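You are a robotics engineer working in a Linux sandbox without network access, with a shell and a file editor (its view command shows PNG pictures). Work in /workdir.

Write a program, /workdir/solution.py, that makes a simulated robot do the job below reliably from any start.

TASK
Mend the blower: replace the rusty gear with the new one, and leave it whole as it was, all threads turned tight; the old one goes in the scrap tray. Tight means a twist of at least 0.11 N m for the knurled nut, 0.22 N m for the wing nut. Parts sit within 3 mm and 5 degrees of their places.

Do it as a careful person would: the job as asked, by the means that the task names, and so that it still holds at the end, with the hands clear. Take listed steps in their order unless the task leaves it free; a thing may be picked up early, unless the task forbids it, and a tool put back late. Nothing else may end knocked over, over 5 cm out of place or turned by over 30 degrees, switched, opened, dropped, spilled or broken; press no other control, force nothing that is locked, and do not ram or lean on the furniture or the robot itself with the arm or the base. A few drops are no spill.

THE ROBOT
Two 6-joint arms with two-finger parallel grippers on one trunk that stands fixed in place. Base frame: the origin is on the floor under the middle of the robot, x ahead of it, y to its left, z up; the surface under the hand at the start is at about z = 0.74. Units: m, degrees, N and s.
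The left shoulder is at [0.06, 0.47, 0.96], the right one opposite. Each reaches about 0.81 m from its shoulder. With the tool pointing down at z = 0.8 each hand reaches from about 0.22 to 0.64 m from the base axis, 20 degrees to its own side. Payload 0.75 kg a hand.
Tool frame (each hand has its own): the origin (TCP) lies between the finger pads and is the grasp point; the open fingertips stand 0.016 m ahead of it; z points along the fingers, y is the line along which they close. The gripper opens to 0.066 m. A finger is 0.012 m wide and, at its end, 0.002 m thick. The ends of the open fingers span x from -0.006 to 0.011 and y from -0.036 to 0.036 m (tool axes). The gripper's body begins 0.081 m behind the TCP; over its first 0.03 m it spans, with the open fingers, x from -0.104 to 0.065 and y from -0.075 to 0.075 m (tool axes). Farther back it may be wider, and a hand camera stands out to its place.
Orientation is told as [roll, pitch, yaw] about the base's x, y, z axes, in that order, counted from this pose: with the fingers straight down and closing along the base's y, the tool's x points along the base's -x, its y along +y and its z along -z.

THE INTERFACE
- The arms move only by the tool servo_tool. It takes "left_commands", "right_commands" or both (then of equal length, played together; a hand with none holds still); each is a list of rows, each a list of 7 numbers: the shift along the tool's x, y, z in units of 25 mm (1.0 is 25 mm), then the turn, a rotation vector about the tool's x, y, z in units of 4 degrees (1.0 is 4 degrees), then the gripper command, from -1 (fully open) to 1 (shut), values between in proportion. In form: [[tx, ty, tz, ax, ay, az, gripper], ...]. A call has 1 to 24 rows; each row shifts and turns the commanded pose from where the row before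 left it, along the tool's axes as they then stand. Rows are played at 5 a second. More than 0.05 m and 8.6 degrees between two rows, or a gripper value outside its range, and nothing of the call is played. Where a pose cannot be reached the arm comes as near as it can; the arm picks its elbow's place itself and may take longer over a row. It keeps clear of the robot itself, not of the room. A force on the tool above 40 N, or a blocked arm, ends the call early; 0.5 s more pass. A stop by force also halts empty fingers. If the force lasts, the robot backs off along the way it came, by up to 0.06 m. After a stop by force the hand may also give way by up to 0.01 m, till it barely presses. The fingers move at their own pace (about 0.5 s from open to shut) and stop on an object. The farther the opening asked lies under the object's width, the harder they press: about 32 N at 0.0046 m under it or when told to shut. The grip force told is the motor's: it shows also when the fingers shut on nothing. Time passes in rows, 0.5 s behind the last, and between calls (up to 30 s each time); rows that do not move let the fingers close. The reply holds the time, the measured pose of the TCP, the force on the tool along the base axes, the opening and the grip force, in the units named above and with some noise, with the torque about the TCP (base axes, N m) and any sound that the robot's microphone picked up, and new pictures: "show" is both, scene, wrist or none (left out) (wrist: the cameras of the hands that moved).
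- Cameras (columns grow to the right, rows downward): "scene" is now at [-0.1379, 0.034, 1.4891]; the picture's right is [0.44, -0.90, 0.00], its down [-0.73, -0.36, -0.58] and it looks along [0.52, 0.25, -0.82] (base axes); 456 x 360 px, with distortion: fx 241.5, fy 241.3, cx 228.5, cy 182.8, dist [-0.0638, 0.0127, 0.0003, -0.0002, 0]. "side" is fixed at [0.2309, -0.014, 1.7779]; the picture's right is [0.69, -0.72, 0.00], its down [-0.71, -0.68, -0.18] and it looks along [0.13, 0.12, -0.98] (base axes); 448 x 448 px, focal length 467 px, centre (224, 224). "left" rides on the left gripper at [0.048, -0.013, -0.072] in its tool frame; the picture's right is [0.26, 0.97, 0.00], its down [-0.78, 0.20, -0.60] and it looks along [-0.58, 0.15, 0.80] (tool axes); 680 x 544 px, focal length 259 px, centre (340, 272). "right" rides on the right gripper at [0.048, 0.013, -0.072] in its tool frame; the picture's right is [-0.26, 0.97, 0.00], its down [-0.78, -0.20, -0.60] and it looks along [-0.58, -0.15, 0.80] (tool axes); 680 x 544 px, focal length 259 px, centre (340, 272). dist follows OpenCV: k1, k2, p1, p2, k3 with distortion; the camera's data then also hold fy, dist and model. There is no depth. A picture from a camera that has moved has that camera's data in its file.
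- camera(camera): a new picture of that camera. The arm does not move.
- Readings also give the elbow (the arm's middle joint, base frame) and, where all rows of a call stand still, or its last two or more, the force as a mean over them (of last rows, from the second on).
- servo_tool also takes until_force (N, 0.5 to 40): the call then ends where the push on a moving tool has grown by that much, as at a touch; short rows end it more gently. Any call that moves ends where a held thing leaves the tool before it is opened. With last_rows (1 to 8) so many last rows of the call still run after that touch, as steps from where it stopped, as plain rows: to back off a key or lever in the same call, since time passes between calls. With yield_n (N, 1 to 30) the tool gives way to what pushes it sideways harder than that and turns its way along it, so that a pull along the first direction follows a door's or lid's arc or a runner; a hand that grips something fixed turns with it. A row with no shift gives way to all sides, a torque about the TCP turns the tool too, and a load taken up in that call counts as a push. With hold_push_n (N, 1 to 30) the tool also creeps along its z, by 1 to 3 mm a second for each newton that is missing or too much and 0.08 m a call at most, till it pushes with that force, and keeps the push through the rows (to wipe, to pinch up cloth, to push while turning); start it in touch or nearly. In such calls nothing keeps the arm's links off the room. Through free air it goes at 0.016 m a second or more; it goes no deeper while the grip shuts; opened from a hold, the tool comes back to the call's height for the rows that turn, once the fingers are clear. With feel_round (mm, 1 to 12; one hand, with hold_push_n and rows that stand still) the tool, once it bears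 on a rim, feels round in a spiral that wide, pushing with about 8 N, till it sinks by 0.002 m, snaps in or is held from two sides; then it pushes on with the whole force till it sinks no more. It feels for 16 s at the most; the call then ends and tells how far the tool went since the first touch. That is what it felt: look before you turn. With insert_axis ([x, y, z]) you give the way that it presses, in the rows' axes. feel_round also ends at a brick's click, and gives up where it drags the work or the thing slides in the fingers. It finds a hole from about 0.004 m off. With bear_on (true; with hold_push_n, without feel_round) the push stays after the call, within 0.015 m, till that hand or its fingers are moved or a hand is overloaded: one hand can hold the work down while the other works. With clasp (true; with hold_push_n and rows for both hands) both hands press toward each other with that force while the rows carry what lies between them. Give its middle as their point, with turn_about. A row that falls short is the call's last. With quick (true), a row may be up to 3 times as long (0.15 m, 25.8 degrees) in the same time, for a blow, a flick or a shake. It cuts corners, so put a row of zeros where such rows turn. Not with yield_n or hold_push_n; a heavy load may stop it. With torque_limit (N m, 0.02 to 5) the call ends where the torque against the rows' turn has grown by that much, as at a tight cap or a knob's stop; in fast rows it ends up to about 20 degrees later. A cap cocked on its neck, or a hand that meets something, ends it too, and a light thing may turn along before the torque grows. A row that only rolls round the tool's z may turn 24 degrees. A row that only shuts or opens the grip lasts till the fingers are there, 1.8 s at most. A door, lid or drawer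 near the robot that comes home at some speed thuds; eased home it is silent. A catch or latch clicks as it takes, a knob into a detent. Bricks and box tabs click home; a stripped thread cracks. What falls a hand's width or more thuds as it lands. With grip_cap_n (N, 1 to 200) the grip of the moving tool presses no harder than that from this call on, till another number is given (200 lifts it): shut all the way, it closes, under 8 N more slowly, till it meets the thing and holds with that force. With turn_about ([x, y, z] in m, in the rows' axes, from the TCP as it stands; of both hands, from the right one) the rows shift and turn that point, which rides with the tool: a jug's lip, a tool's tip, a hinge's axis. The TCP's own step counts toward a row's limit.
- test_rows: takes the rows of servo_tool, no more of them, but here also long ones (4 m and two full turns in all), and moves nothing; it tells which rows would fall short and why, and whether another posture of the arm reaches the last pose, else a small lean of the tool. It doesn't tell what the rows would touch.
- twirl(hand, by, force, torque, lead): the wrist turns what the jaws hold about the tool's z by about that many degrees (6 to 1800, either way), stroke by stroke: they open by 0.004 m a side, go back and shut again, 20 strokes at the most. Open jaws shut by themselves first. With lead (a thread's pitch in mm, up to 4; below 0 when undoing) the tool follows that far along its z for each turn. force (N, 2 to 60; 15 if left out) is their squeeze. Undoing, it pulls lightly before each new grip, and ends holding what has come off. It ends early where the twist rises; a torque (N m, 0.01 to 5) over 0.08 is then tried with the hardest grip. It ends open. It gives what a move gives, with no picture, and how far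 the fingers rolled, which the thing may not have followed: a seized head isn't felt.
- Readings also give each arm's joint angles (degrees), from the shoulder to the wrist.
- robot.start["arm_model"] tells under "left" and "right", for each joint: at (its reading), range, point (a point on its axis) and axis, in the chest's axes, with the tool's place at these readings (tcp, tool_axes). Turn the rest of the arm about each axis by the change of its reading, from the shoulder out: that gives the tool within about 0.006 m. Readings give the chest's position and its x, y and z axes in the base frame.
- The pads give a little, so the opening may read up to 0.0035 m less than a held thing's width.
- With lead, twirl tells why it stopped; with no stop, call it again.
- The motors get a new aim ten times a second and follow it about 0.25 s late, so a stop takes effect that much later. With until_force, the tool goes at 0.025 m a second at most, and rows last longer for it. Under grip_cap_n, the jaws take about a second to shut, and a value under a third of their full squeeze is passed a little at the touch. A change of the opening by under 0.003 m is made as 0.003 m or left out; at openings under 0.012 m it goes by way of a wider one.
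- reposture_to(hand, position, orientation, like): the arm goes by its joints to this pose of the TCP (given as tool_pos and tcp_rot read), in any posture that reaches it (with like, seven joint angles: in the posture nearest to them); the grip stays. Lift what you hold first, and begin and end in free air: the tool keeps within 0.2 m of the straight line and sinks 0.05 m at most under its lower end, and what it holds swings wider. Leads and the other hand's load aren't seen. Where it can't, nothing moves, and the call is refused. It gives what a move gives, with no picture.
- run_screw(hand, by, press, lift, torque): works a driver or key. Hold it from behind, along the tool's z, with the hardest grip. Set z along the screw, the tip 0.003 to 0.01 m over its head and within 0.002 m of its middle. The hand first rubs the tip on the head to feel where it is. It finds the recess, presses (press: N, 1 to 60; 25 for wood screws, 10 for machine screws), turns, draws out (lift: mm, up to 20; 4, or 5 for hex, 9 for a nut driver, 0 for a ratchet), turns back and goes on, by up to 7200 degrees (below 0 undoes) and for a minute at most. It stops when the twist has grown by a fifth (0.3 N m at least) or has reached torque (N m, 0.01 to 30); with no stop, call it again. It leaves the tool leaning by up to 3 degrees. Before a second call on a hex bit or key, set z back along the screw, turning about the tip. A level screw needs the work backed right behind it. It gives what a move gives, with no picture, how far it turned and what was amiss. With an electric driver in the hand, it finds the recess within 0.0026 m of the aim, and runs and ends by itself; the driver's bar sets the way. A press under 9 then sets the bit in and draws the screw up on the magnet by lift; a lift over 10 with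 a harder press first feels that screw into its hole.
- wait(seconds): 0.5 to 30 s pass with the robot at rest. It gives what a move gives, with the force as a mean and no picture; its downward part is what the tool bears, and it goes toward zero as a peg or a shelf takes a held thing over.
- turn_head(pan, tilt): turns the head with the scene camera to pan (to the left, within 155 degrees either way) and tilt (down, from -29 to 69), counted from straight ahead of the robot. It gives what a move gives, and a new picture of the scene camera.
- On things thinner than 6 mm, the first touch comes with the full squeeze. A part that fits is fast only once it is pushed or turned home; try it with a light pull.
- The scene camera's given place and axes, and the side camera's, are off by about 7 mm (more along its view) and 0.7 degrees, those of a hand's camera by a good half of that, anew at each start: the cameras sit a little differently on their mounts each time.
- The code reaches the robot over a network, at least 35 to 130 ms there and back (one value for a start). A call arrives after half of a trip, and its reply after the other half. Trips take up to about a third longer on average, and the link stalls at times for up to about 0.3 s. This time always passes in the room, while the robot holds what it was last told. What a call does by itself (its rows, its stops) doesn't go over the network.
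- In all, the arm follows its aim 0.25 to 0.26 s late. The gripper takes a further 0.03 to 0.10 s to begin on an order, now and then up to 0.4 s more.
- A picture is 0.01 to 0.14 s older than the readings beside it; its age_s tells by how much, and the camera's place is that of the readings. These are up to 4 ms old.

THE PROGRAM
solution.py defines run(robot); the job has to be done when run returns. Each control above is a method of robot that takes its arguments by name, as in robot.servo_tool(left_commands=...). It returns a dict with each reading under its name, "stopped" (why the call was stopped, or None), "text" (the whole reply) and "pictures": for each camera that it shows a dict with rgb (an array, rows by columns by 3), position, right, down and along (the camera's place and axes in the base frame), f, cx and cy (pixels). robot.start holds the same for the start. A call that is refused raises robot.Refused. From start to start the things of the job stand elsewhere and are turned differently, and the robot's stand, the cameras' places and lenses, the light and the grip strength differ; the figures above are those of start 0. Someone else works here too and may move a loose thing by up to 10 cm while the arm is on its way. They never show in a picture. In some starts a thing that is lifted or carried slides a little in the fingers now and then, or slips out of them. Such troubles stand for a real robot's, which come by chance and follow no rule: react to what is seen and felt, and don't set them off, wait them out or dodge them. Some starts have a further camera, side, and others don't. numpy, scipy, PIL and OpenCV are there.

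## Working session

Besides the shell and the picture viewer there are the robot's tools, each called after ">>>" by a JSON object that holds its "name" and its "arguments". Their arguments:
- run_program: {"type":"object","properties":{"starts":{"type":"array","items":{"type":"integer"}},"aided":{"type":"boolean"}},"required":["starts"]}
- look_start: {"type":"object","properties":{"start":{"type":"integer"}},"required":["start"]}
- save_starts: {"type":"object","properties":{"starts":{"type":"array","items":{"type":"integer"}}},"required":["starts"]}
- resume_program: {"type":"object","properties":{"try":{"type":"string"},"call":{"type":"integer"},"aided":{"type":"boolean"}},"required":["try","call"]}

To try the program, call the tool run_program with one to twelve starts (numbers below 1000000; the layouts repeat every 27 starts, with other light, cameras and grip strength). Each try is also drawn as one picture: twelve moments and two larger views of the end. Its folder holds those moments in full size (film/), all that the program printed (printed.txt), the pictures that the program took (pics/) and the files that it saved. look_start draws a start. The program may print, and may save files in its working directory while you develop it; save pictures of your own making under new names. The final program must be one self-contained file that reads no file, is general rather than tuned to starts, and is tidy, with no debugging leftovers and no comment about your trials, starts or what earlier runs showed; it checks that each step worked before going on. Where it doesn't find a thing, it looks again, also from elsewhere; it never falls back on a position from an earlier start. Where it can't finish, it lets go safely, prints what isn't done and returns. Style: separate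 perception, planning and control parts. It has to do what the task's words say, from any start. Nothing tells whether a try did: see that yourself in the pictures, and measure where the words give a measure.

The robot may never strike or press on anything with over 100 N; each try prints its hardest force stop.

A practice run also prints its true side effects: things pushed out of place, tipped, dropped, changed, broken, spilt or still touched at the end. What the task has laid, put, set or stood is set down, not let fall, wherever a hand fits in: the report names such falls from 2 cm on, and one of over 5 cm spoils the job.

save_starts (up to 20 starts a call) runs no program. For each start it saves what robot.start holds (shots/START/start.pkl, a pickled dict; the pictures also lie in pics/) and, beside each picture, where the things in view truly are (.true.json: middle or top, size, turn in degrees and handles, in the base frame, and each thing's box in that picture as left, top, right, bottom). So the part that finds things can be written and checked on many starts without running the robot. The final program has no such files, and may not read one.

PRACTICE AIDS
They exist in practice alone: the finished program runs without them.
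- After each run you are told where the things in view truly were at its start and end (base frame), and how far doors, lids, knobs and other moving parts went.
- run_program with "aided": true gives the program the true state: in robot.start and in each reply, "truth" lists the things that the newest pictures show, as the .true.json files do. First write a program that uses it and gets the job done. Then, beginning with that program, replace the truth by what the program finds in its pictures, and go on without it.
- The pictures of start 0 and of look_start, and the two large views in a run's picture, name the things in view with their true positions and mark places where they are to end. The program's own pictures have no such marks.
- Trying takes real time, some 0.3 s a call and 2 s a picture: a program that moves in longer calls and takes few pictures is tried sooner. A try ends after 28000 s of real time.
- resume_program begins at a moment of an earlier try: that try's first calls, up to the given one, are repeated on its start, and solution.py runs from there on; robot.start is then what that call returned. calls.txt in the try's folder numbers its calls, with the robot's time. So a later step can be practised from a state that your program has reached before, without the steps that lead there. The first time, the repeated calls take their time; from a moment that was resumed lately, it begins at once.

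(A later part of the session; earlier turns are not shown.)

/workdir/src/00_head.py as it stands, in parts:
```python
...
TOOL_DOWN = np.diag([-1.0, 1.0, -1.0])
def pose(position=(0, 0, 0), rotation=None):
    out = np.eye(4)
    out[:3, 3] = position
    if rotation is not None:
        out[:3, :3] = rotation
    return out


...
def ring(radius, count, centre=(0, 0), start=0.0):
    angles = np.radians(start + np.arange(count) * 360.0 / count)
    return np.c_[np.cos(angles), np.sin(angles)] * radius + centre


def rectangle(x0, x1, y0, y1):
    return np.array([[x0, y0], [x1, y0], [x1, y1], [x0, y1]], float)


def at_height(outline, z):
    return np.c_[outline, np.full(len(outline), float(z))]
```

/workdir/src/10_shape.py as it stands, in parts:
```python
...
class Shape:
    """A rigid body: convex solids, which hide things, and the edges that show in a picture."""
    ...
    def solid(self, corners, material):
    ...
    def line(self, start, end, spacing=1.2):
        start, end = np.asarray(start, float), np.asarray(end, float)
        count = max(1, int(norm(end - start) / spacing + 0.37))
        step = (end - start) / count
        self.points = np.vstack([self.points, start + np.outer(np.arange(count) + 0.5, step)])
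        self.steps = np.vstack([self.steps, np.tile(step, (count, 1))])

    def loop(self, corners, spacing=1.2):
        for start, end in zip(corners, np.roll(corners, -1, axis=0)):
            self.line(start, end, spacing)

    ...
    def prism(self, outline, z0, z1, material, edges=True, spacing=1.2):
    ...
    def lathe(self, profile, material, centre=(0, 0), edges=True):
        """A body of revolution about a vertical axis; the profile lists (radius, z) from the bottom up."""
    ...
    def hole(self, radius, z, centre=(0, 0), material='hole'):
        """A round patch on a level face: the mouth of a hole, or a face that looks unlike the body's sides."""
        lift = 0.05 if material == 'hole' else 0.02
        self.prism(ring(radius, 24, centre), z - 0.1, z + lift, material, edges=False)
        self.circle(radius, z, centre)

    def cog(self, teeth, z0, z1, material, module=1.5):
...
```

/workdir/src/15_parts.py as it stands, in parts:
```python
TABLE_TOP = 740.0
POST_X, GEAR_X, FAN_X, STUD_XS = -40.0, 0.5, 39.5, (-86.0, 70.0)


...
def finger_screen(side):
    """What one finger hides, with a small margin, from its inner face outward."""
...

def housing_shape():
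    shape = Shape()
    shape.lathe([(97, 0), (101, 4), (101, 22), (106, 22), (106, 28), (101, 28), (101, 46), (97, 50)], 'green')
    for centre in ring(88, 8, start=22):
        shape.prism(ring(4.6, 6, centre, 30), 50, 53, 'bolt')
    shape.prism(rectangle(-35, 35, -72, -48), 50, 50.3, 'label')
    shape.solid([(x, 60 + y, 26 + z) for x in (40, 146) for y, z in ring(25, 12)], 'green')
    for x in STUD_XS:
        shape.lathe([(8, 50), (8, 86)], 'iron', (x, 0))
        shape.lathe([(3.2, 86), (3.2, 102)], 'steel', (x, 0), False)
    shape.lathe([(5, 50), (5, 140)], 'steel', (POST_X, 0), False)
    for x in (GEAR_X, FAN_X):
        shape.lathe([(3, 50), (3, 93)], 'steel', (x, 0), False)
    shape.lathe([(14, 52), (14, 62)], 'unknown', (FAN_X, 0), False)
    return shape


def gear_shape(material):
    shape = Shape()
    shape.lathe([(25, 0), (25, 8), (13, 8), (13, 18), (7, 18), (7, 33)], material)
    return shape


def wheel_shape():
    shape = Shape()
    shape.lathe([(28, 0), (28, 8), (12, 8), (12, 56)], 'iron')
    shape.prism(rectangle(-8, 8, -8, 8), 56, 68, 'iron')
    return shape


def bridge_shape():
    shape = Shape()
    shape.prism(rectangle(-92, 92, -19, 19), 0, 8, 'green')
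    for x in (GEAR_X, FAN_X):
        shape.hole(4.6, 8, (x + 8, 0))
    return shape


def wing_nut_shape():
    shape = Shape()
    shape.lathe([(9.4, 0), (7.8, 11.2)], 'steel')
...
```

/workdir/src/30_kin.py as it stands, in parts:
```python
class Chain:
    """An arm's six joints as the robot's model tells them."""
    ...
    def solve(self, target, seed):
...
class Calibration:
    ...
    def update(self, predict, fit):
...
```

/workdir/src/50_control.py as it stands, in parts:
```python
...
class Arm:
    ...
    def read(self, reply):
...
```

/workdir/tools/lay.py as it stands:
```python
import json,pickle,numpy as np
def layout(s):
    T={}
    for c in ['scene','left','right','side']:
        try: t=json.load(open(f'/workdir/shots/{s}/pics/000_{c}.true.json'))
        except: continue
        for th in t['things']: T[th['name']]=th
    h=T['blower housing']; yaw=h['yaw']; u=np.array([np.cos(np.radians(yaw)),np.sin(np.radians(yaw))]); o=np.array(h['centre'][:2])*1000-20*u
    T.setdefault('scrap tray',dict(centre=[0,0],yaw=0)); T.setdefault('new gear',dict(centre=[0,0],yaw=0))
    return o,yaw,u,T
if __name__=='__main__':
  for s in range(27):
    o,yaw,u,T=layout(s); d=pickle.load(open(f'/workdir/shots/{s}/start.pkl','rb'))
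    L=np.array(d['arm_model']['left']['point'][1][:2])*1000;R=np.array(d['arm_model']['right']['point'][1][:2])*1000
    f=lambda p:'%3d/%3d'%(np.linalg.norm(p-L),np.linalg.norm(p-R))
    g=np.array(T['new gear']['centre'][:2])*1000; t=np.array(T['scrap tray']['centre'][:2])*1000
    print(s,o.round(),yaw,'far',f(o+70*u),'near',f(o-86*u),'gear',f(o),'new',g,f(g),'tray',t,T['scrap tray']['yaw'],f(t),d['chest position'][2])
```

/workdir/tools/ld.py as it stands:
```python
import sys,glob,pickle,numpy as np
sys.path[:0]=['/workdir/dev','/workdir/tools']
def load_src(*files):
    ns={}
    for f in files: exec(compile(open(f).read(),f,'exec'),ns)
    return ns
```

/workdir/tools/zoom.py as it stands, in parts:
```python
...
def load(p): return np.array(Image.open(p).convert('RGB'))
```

View /workdir/out/a.png

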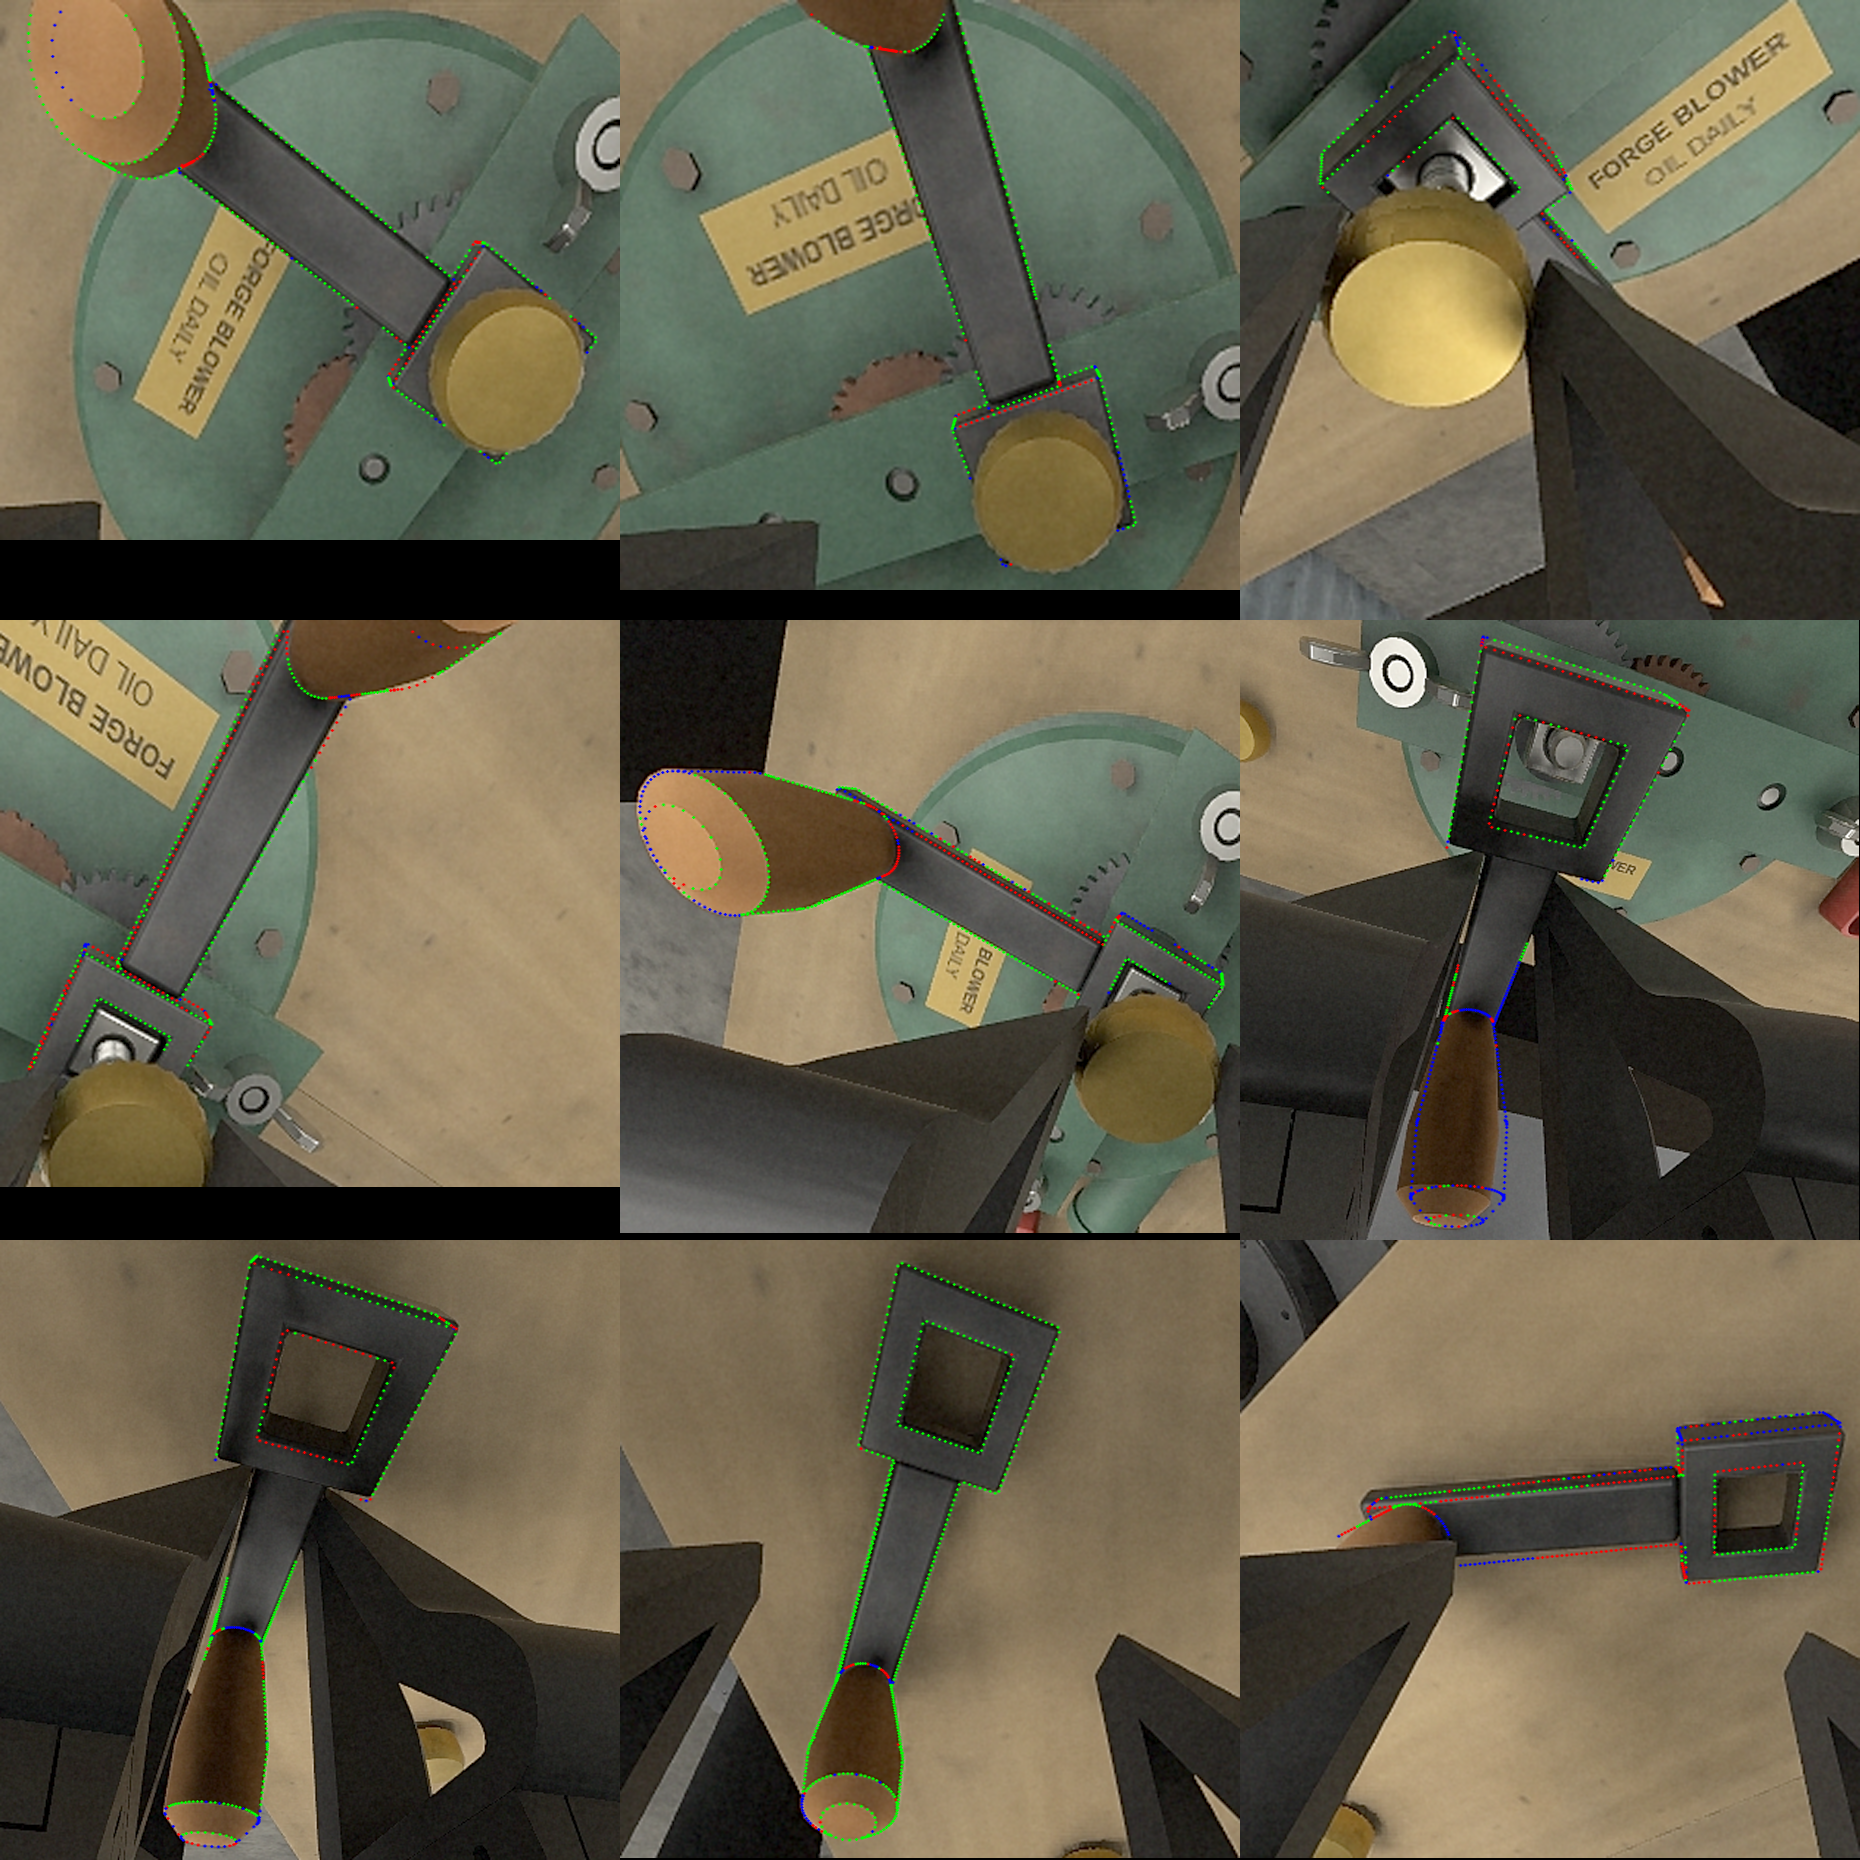

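```bash
cd /workdir; python tools/lay.py; python - <<'EOF'
import pickle,numpy as np
d=pickle.load(open('/workdir/shots/4/start.pkl','rb'))
np.set_printoptions(precision=3,suppress=True)
for k,v in d['arm_model']['left'].items(): print(k,np.array(v).tolist())
print([k for k in d])
EOF
```

```text
0 [456. 214.] -62.0 far 533/755 near 398/838 gear 471/789 new [310. 410.] 257/914 tray [334. -68.] -80.0 603/486 0.9601
1 [416. 118.] -98.0 far 545/623 near 454/766 gear 500/687 new [458. 306.] 430/872 tray [ 433. -192.] -66.0 759/465 0.96
2 [433. 116.] -91.0 far 564/636 near 460/769 gear 514/694 new [287. 276.] 298/779 tray [ 359. -240.] -87.0 770/377 0.96
3 [405. 107.] -84.0 far 557/617 near 435/742 gear 500/672 new [577. 101.] 635/770 tray [ 363. -248.] -99.0 779/375 0.9601
4 [403.  72.] -86.0 far 582/586 near 459/712 gear 525/641 new [505. 270.] 487/863 tray [ 409. -175.] -80.0 733/456 0.9601
5 [457. 114.] -86.0 far 585/652 near 474/775 gear 532/705 new [490. 281.] 469/865 tray [ 524. -208.] -116.0 821/532 0.96
6 [370. 212.] -135.0 far 402/684 near 420/830 gear 403/749 new [407. 453.] 347/986 tray [330. -84.] -65.0 616/471 0.96
7 [442.  54.] -95.0 far 614/589 near 510/723 gear 564/648 new [490. 247.] 484/836 tray [ 476. -242.] -79.0 824/474 0.9599
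8 [489. 191.] -82.0 far 560/736 near 460/854 gear 512/787 new [444. 433.] 385/981 tray [460. -68.] -103.0 670/567 0.9601
9 [395. 106.] -109.0 far 531/597 near 459/750 gear 494/666 new [406. 339.] 369/879 tray [ 401. -210.] -89.0 760/428 0.96
10 [383. 253.] -120.0 far 399/722 near 392/877 gear 388/792 new [301. 505.] 243/1004 tray [0 0] 0 473/473 0.9601
11 [403. 151.] -39.0 far 538/700 near 383/729 gear 469/709 new [416. 411.] 360/950 tray [ 423. -139.] -59.0 708/491 0.9601
12 [432. 111.] -92.0 far 566/630 near 463/764 gear 516/689 new [344. 308.] 326/828 tray [ 428. -215.] -115.0 777/447 0.96
13 [398.  65.] -123.0 far 552/562 near 508/718 gear 527/632 new [417. 334.] 382/879 tray [ 388. -219.] -96.0 763/413 0.96
14 [385. 111.] -108.0 far 522/597 near 447/750 gear 484/665 new [304. 327.] 282/833 tray [ 400. -247.] -116.0 793/406 0.9599
15 [422. 149.] -137.0 far 482/649 near 499/799 gear 483/716 new [319. 451.] 259/956 tray [ 311. -130.] -95.0 650/422 0.96
16 [374.  34.] -109.0 far 580/525 near 492/677 gear 537/593 new [394. 238.] 406/782 tray [ 371. -244.] -74.0 778/384 0.9599
17 [397. 249.] -125.0 far 407/725 near 414/879 gear 403/794 new [420. 531.] 365/1063 tray [0 0] 0 473/473 0.9601
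18 [458. 180.] -59.0 far 557/732 near 414/805 gear 492/762 new [354. 397.] 302/915 tray [ 336. -171.] -125.0 697/406 0.9601
19 [421.  81.] -76.0 far 592/613 near 457/720 gear 530/659 new [286. 335.] 263/836 tray [ 368. -252.] -124.0 784/377 0.9599
20 [427. 108.] -52.0 far 584/664 near 430/717 gear 515/684 new [414. 331.] 380/875 tray [ 393. -200.] -127.0 748/428 0.9599
21 [429. 119.] -103.0 far 548/629 near 471/777 gear 509/695 new [417. 307.] 392/855 tray [ 364. -233.] -69.0 765/385 0.9599
22 [425.  72.] -111.0 far 575/585 near 507/737 gear 540/653 new [466. 341.] 426/906 tray [0 0] 0 473/473 0.9599
23 [383. 182.] -112.0 far 461/657 near 412/813 gear 433/727 new [282. 413.] 229/910 tray [354. -97.] -110.0 638/474 0.96
24 [415.  90.] -55.0 far 588/639 near 434/700 gear 519/663 new [373. 339.] 339/867 tray [ 447. -205.] -83.0 778/469 0.96
25 [459. 117.] -99.0 far 573/646 near 492/788 gear 532/709 new [533. 342.] 490/939 tray [ 409. -222.] -97.0 775/428 0.9601
26 [363.  36.] -86.0 far 590/533 near 457/661 gear 529/589 new [505. 268.] 488/861 tray [ 396. -236.] -82.0 781/409 0.9598
at [49.55, 2.78, 0.0, 82.19, -0.01, 95.63, 49.47]
range [[-175.0, 175.0], [-104.0, 70.0], [0.0, 0.0], [2.0, 178.0], [-175.0, 175.0], [-105.0, 126.0], [-175.0, 175.0]]
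point [[0.06, 0.47, -0.048], [0.06, 0.47, 0.0], [0.06, 0.47, 0.0], [0.108, 0.4137, 0.2968], [0.2373, 0.262, 0.3143], [0.3019, 0.1862, 0.3231], [0.3012, 0.1871, 0.2183]]
axis [[0.0, 0.0, -1.0], [0.761, 0.6488, 0.0], [0.0, 0.0, 0.0], [0.761, 0.6488, 0.0], [-0.6463, 0.758, -0.0877], [0.7609, 0.6488, 0.0002], [0.0066, -0.0081, 0.9999]]
slides [False, False, False, False, False, False, False]
tcp [0.3007, 0.1879, 0.1233]
tool_axes [[-1.0, 0.0005, 0.0058], [0.0005, 1.0, 0.0081], [-0.0058, 0.0081, -1.0]]
['stopped', 'text', 'time_s', 'left_tool_pos', 'left_tcp_rot', 'left_wrist_force', 'left_wrist_torque', 'left_opening', 'left_finger_force', 'left_joint angles', 'left_elbow', 'right_tool_pos', 'right_tcp_rot', 'right_wrist_force', 'right_wrist_torque', 'right_opening', 'right_finger_force', 'right_joint angles', 'right_elbow', 'chest position', 'chest axes', 'head pan, tilt', 'pictures', 'arm_model']
```

```bash
cd /workdir; cat dev/x1.py dev/x2.py dev/x2b.py; tail -60 runs/030_start4/printed.txt | cut -c1-220
```

```text
def run(robot):
    x = X(robot); A = x.A
    print(A.calibration.state)
    x.save('a')
    A.grip(46)
    T = x.T(POST_X, 0, 185, -30); A.travel(T); A.settle(T); x.look()
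    T = x.T(POST_X, 0, 170, -30); A.settle(T); x.look()
    T = x.T(POST_X, 0, 150, -30); x.glide(T); A.settle(T); x.look(); print(x.where())
    x.save('b')
    A.grip(0); print(x.where()); x.look(); print(x.tr('knurled nut'), x.tr('crank'))
    for k in range(8):
        aim = A.aim.copy(); aim[5] -= A.chain.roll_sign * (4 if k < 4 else 40)
        A.play(A.ramp(aim)); x.look(False); print(x.where(), x.tr('knurled nut'), x.tr('crank'))
    print(A.reply['text'])
    x.save('c')

def run(robot):
    x = X(robot, '/workdir/runs/016_start4/h0.state'); A = x.A
    def wn(k): return [t for t in x.tr('wing nut') if (t[0][1] > 0.08) == (k == 0)]
    x.up(80); x.roll(A.aim[5] - 90); A.rest_at((400, 250, 980), -40); x.park('wing0', 420, 300, -40, foot=0, gap=40)
    for i, key in ((1, 'wing1'),):
        sx = STUD_XS[i]; hy = yaw_of(A.calibration.housing)
        A.travel(x.T(sx, 0, 200, hy)); x.look(); A.grip(32)
        for k in range(16):
            z = 112 + 0.6 * k
            T = x.T(sx, 0, z + 28, hy); A.travel(T, 10)
            if k == 0: x.look()
            T = x.T(sx, 0, z, hy); n = x.down(T); print('n', n, A.miss(T), 'tilt %.1f' % (180 - tilt_of(A.tool))); A.grip(0)
            x.roll(A.aim[5] + 180)
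            x.look(k % 3 == 0); print(k, x.where(), wn(i))
            if k >= 10:
                T0 = A.tool
                for j in range(3):
                    A.step(nudged(T0, np.r_[0, 0, 3, 0, 0, 0])); print('   pull %.1f' % (A.tool[2, 3] - T0[2, 3]), A.force)
                    if A.force[2] < -10: break
                if A.tool[2, 3] - T0[2, 3] > 2 and A.force[2] > -10: break
            A.grip(32); x.up(28); x.roll(A.aim[5] - 180)
        x.P[key].place = upright(sx, 0, 94 + 0.6 * k + 3); x.take(key); x.look(tag='held'); x.up(15); x.look(tag='held'); print(wn(i)); x.save('h%d' % i)
        x.up(60); x.roll(A.aim[5] - 90)
        x.park(key, 420, 300 + 70 * i, -40, gap=40)
    x.save('i')

def run(robot):
    x = X(robot, '/workdir/runs/016_start4/h0.state'); A = x.A
    x.up(80); x.roll(A.aim[5] - 90); A.rest_at((400, 250, 980), -40); x.park('wing0', 420, 300, -40, foot=0, gap=40)
    op = A.play
    def play(aims, **kw):
        ok = op(aims, **kw); print(len(aims), ok, 'q', A.joints, 'lead', A.aim - A.joints, A.force, x.extra()[1:]); return ok
    A.play = play
    sx = STUD_XS[1]; hy = yaw_of(A.calibration.housing)
    A.travel(x.T(sx, 0, 200, hy)); x.look(); A.grip(32)
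    for k in range(5):
        z = 112 + 0.6 * k
        T = x.T(sx, 0, z + 28, hy); A.travel(T, 10)
        if k == 0: x.look()
        T = x.T(sx, 0, z, hy); n = x.down(T); print('n', n, A.miss(T), 'tilt %.1f' % (180 - tilt_of(A.tool))); A.grip(0)
        x.roll(A.aim[5] + 180)
        A.grip(32); x.up(28); x.roll(A.aim[5] - 180)
  view 0  sup 0.83 len 440 [ 0.43  0.04  0.16 -0.11  0.11  0.14]
[ 0.29 -0.45 -0.57  0.05 -0.02 -0.17] -124.68500446688633
0 tool [ 69.14   0.14 120.61] yaw 2.5 roll 54.6 op 16.4 sq 33.2 F [-11.9  17.1   0.1] Tq [-0.16 -0.06 -0.03] [([0.407, 0.003, 0.852], -3.0, 0, [0.84, 0.865])]
   pull -0.1 [ 1.3 -2.8 -8.4] [0.33 5.17 2.45]
   pull 0.1 [  4.4  -8.  -11. ] [0.62 7.27 3.09]
   pull 2.5 [ -0.1  -0.5 -12.8] [0.22 7.48 3.83]
  view 2  sup 0.81 len 421 [-0.33  0.11  0.05  0.    0.01 -0.08]
[ 0.25  0.11 -0.88  0.48  0.2  -0.38] -124.44674601359583
1 tool [ 69.46   0.77 119.9 ] yaw 2.3 roll 54.4 op 16.8 sq 33.3 F [-13.3  19.    0. ] Tq [-0.06 -0.24 -0.08] [([0.407, 0.003, 0.853], 170.0, 0, [0.841, 0.865])]
   pull -0.1 [ 17.5 -24.4  -1.7] [-0.04  3.85 -0.23]
   pull -0.0 [  6.3  -8.8 -10. ] [-0.01  6.84  2.74]
   pull 0.5 [  4.8  -4.7 -12.8] [-0.68  8.07  3.68]
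  view 4  sup 0.83 len 399 [-0.07 -0.56  0.6   0.01 -0.01 -0.02]
[ 0.17  0.42 -0.74  0.2   0.09 -0.32] -124.45270881963029
2 tool [ 69.68  -0.18 121.65] yaw 2.4 roll 54.6 op 16.4 sq 33.3 F [  8.1 -10.3  12.7] Tq [0.39 0.31 0.  ] [([0.407, 0.003, 0.854], -13.0, 0, [0.841, 0.866])]
   pull -0.2 [ 6.4 -7.1 -6.2] [-0.64  4.52  1.64]
   pull 4.6 [ 7.  -9.2 -3.9] [-0.21  3.43  0.94]
   pull 4.9 [ 6.7 -8.  -3.8] [-0.47  3.26  0.93]
  view 6 held sup 0.91 len 1147 [-0.12  0.59  0.38  0.01 -0.18  0.14]
  view 7 held sup 0.92 len 1197 [ 0.08 -0.04  0.01  0.01 -0.02  0.07]
[([0.404, 0.006, 0.86], -13.0, 1, [0.848, 0.873])]
parked wing1 z err 1.5 [-4.6  0.3 14.7]
[([0.414, 0.315, 0.752], 150.0, 0, [0.74, 0.764]), ([0.417, 0.382, 0.752], -56.0, 0, [0.74, 0.764])]
  view 11 bridge sup 0.96 len 1296 [-0.33  0.03  0.45 -0.02  0.01 -0.05]
  view 12 bridge sup 0.90 len 659 [ 0.04  0.61  0.28 -0.03  0.07 -0.09]
  view 13 bridge sup 0.92 len 1231 [-0.17  0.07  0.09 -0.   -0.03  0.02]
  view 14 bridge sup 0.86 len 708 [-0.26  0.44  0.47 -0.09 -0.08  0.11]
  view 15 bridge sup 0.94 len 1364 [ 0.23  0.04  0.39 -0.05 -0.05  0.17]
  view 16 bridge sup 0.96 len 804 [ 0.37  0.04 -0.25  0.07 -0.11  0.28]
SAVED j t 786.5
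```

```bash
cd /workdir; mkdir -p old && cp -r src old/src4 && python - <<'EOF'
s=open('src/15_parts.py').read()
head=s[:s.index('def housing_shape')]
head=head.replace("POST_X, GEAR_X, FAN_X, STUD_XS = -40.0, 0.5, 39.5, (-86.0, 70.0)\n",
"POST_X, GEAR_X, FAN_X, STUD_XS, BRIDGE_X = -40.0, 0.5, 39.5, (-86.0, 70.0), -8.0\nPOST_TOP, PIN_TOP, STUD_TOP, HANDLE_TOP = 140.2, 93.0, 104.0, 178.0\nTHREAD_PITCH = 1.25\n")
body='''def housing_shape():
    shape = Shape()
    shape.lathe([(97, 0), (101, 4), (101, 22), (106, 22), (106, 28), (101, 28), (101, 46), (97, 50)], 'green')
    for centre in ring(88, 8, start=22):
        shape.prism(ring(4.6, 6, centre, 30), 50, 53, 'bolt')
    shape.prism(rectangle(-35, 35, -72, -48), 50, 50.3, 'label')
    shape.solid([(x, 60 + y, 26 + z) for x in (40, 146) for y, z in ring(25, 12)], 'green')
    for x in STUD_XS:
        shape.lathe([(8, 50), (8, 86)], 'iron', (x, 0))
    for x, top in [(POST_X, POST_TOP), (GEAR_X, PIN_TOP), (FAN_X, PIN_TOP)] + [(x, STUD_TOP) for x in STUD_XS]:
        shape.lathe([(4, 50), (4, top - 1), (3, top)], 'mirror', (x, 0), False)
        shape.hole(3, top, (x, 0), 'steel')
    shape.lathe([(8.5, 50), (8.5, 62)], 'unknown', (POST_X, 0), False)
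    shape.lathe([(14, 52), (14, 60)], 'unknown', (FAN_X, 0), False)
    return shape


def gear_shape(material):
    shape = Shape()
    shape.cog(36, 0, 8, material)
    shape.lathe([(12, 8), (12, 18)], 'unknown', edges=False)
    shape.lathe([(7.8, 18), (7.8, 33)], material)
    shape.hole(4.3, 33)
    return shape


def wheel_shape():
    shape = Shape()
    shape.cog(40, 0, 8, 'iron')
    shape.lathe([(12, 8), (12, 56)], 'iron')
    shape.prism(rectangle(-7.85, 7.85, -7.85, 7.85), 56, 67.6, 'steel')
    shape.hole(4.7, 67.6)
    return shape


def bridge_shape():
    shape = Shape()
    shape.prism(rectangle(-92, 92, -19, 19), 0, 8, 'green')
    for x in (POST_X, GEAR_X, FAN_X, *STUD_XS):
        shape.hole(12.55 if x == POST_X else 4.55, 8, (x - BRIDGE_X, 0))
    return shape


def wing_nut_shape():
    shape = Shape()
    shape.lathe([(9.4, 0), (7.85, 11.7)], 'mirror')
    shape.hole(7.85, 11.7, material='steel')
    shape.hole(4.35, 11.7)
    ear = np.array([(7.5, 11.2), (13, 22.6), (17.7, 24.2), (21.8, 21.5), (22.4, 16.4), (17.8, 8), (8, 2)])
    for side in (-1, 1):
        faces = np.array([[(side * x, y, z) for x, z in ear] for y in (-1.8, 1.8)])
        shape.solid(faces.reshape(-1, 3), 'mirror')
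        shape.solid(faces[:, :5].reshape(-1, 3) * (1, 0.97, 1) + (0, 0, 0.1), 'steel')
        for face in faces:
            for start, end in zip(face, face[1:]):
                shape.line(start, end)
    return shape


def crank_shape():
    shape = Shape()
    shape.prism(rectangle(-15.9, 15.9, -15.9, 15.9), 0, 12, 'iron')
    shape.prism(rectangle(-9.15, 9.15, -9.15, 9.15), 11.9, 12.05, 'hole')
    shape.prism(rectangle(15.9, 88, -7.85, 7.85), 0, 8, 'iron')
    shape.lathe([(7.8, 8), (11.5, 38), (10.5, 54), (6, 58)], 'handle', (78.5, 0))
    return shape


def knurled_nut_shape():
    shape = Shape()
    shape.lathe([(13.6, 0), (15, 3.4), (15, 13), (13.3, 17)], 'brass')
    return shape


def tray_shape():
    shape = Shape()
    shape.prism(rectangle(-70, 70, -50, 50), 0, TRAY_FLOOR, 'red')
    for wall in ((-70, -67, -50, 50), (67, 70, -50, 50), (-70, 70, -50, -47), (-70, 70, 47, 50)):
        shape.prism(rectangle(*wall), TRAY_FLOOR, 28, 'red', edges=False)
    shape.loop(at_height(rectangle(-70, 70, -50, 50), 28), 2.5)
    return shape


def backdrop_shape():
    shape = Shape()
    shape.prism(rectangle(-600, 600, -600, 600), 200, 210, 'hole', edges=False)
    return shape


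FINGERTIP, FULL_OPENING, TRAY_FLOOR = 16.0, 66.0, 4.0
FINGER_SCREENS = {side: finger_screen(side) for side in (-1, 1)}
HOUSING, BACKDROP = housing_shape(), backdrop_shape()
'''
open('src/15_parts.py','w').write(head+body)
EOF
python - <<'EOF'
import sys; sys.path.insert(0,'/workdir/tools')
from ld import *; import glob
ns=load_src(*sorted(glob.glob('/workdir/src/*.py'))); globals().update(ns)
d=pickle.load(open('/workdir/shots/4/start.pkl','rb'))
np.set_printoptions(precision=1,suppress=True)
for side in ('left','right'):
    c=Chain(d,side); print(c.limits.T,c.roll_sign,c.span)
    for z in (758,860,960,1060):
        for r in (180,220,260,400):
            T=pose(c.shoulder*(1,1,0)+(r,0,z),TOOL_DOWN); print(z,r,c.solve(T,c.zero))
EOF
```

```text
[[-175. -104.    2. -175. -105. -175.]
 [ 175.   70.  178.  175.  126.  175.]] -1.0 605.9574564583968
758 180 [  0.    8.6 156.7   0.   14.8  -0.1]
758 220 [  0.   12.1 148.6   0.   19.3  -0.1]
758 260 [  0.   15.9 140.4   0.   23.8  -0.1]
758 400 [  0.   31.1 108.6   0.   40.4  -0.1]
860 180 [  0.  -18.8 151.5   0.   47.4  -0. ]
860 220 [  0.  -10.8 144.2   0.   46.7  -0.1]
860 260 [  0.   -3.8 136.5   0.   47.3  -0.1]
860 400 [  0.   18.3 105.5   0.   56.3  -0.1]
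960 180 [  0.  -31.7 138.5   0.   73.2  -0. ]
960 220 [  0.  -23.1 132.5   0.   70.7  -0. ]
960 260 [  0.  -15.1 125.7   0.   69.5  -0. ]
960 400 [ 0.  10.3 96.1  0.  73.6 -0. ]
1060 180 [  0.  -34.2 120.7   0.   93.5  -0. ]
1060 220 [  0.  -26.4 115.5   0.   90.9  -0. ]
1060 260 [  0.  -18.7 109.4   0.   89.4  -0. ]
1060 400 [ 0.   7.9 80.1  0.  92.1 -0. ]
[[-175. -104.    2. -175. -105. -175.]
 [ 175.   70.  178.  175.  126.  175.]] 1.0 605.7847464638785
758 180 [  0.    8.6 156.7   0.   14.8  -0. ]
758 220 [  0.   12.1 148.6  -0.   19.3  -0. ]
758 260 [  0.   15.9 140.4  -0.   23.8  -0. ]
758 400 [ -0.   31.1 108.6  -0.   40.4  -0. ]
860 180 [  0.  -18.8 151.5  -0.   47.3  -0. ]
860 220 [  0.  -10.8 144.3  -0.   46.6  -0. ]
860 260 [  0.   -3.8 136.5  -0.   47.3  -0. ]
860 400 [ -0.   18.3 105.5  -0.   56.3  -0. ]
960 180 [  0.  -31.7 138.6  -0.   73.2  -0. ]
960 220 [  0.  -23.1 132.5  -0.   70.6  -0. ]
960 260 [  0.  -15.1 125.7  -0.   69.5  -0. ]
960 400 [-0.  10.3 96.1 -0.  73.6 -0. ]
1060 180 [  0.  -34.2 120.8  -0.   93.5  -0. ]
1060 220 [  0.  -26.4 115.5  -0.   90.9  -0. ]
1060 260 [  0.  -18.7 109.4  -0.   89.4  -0. ]
1060 400 [-0.   7.9 80.1 -0.  92.1 -0. ]
```

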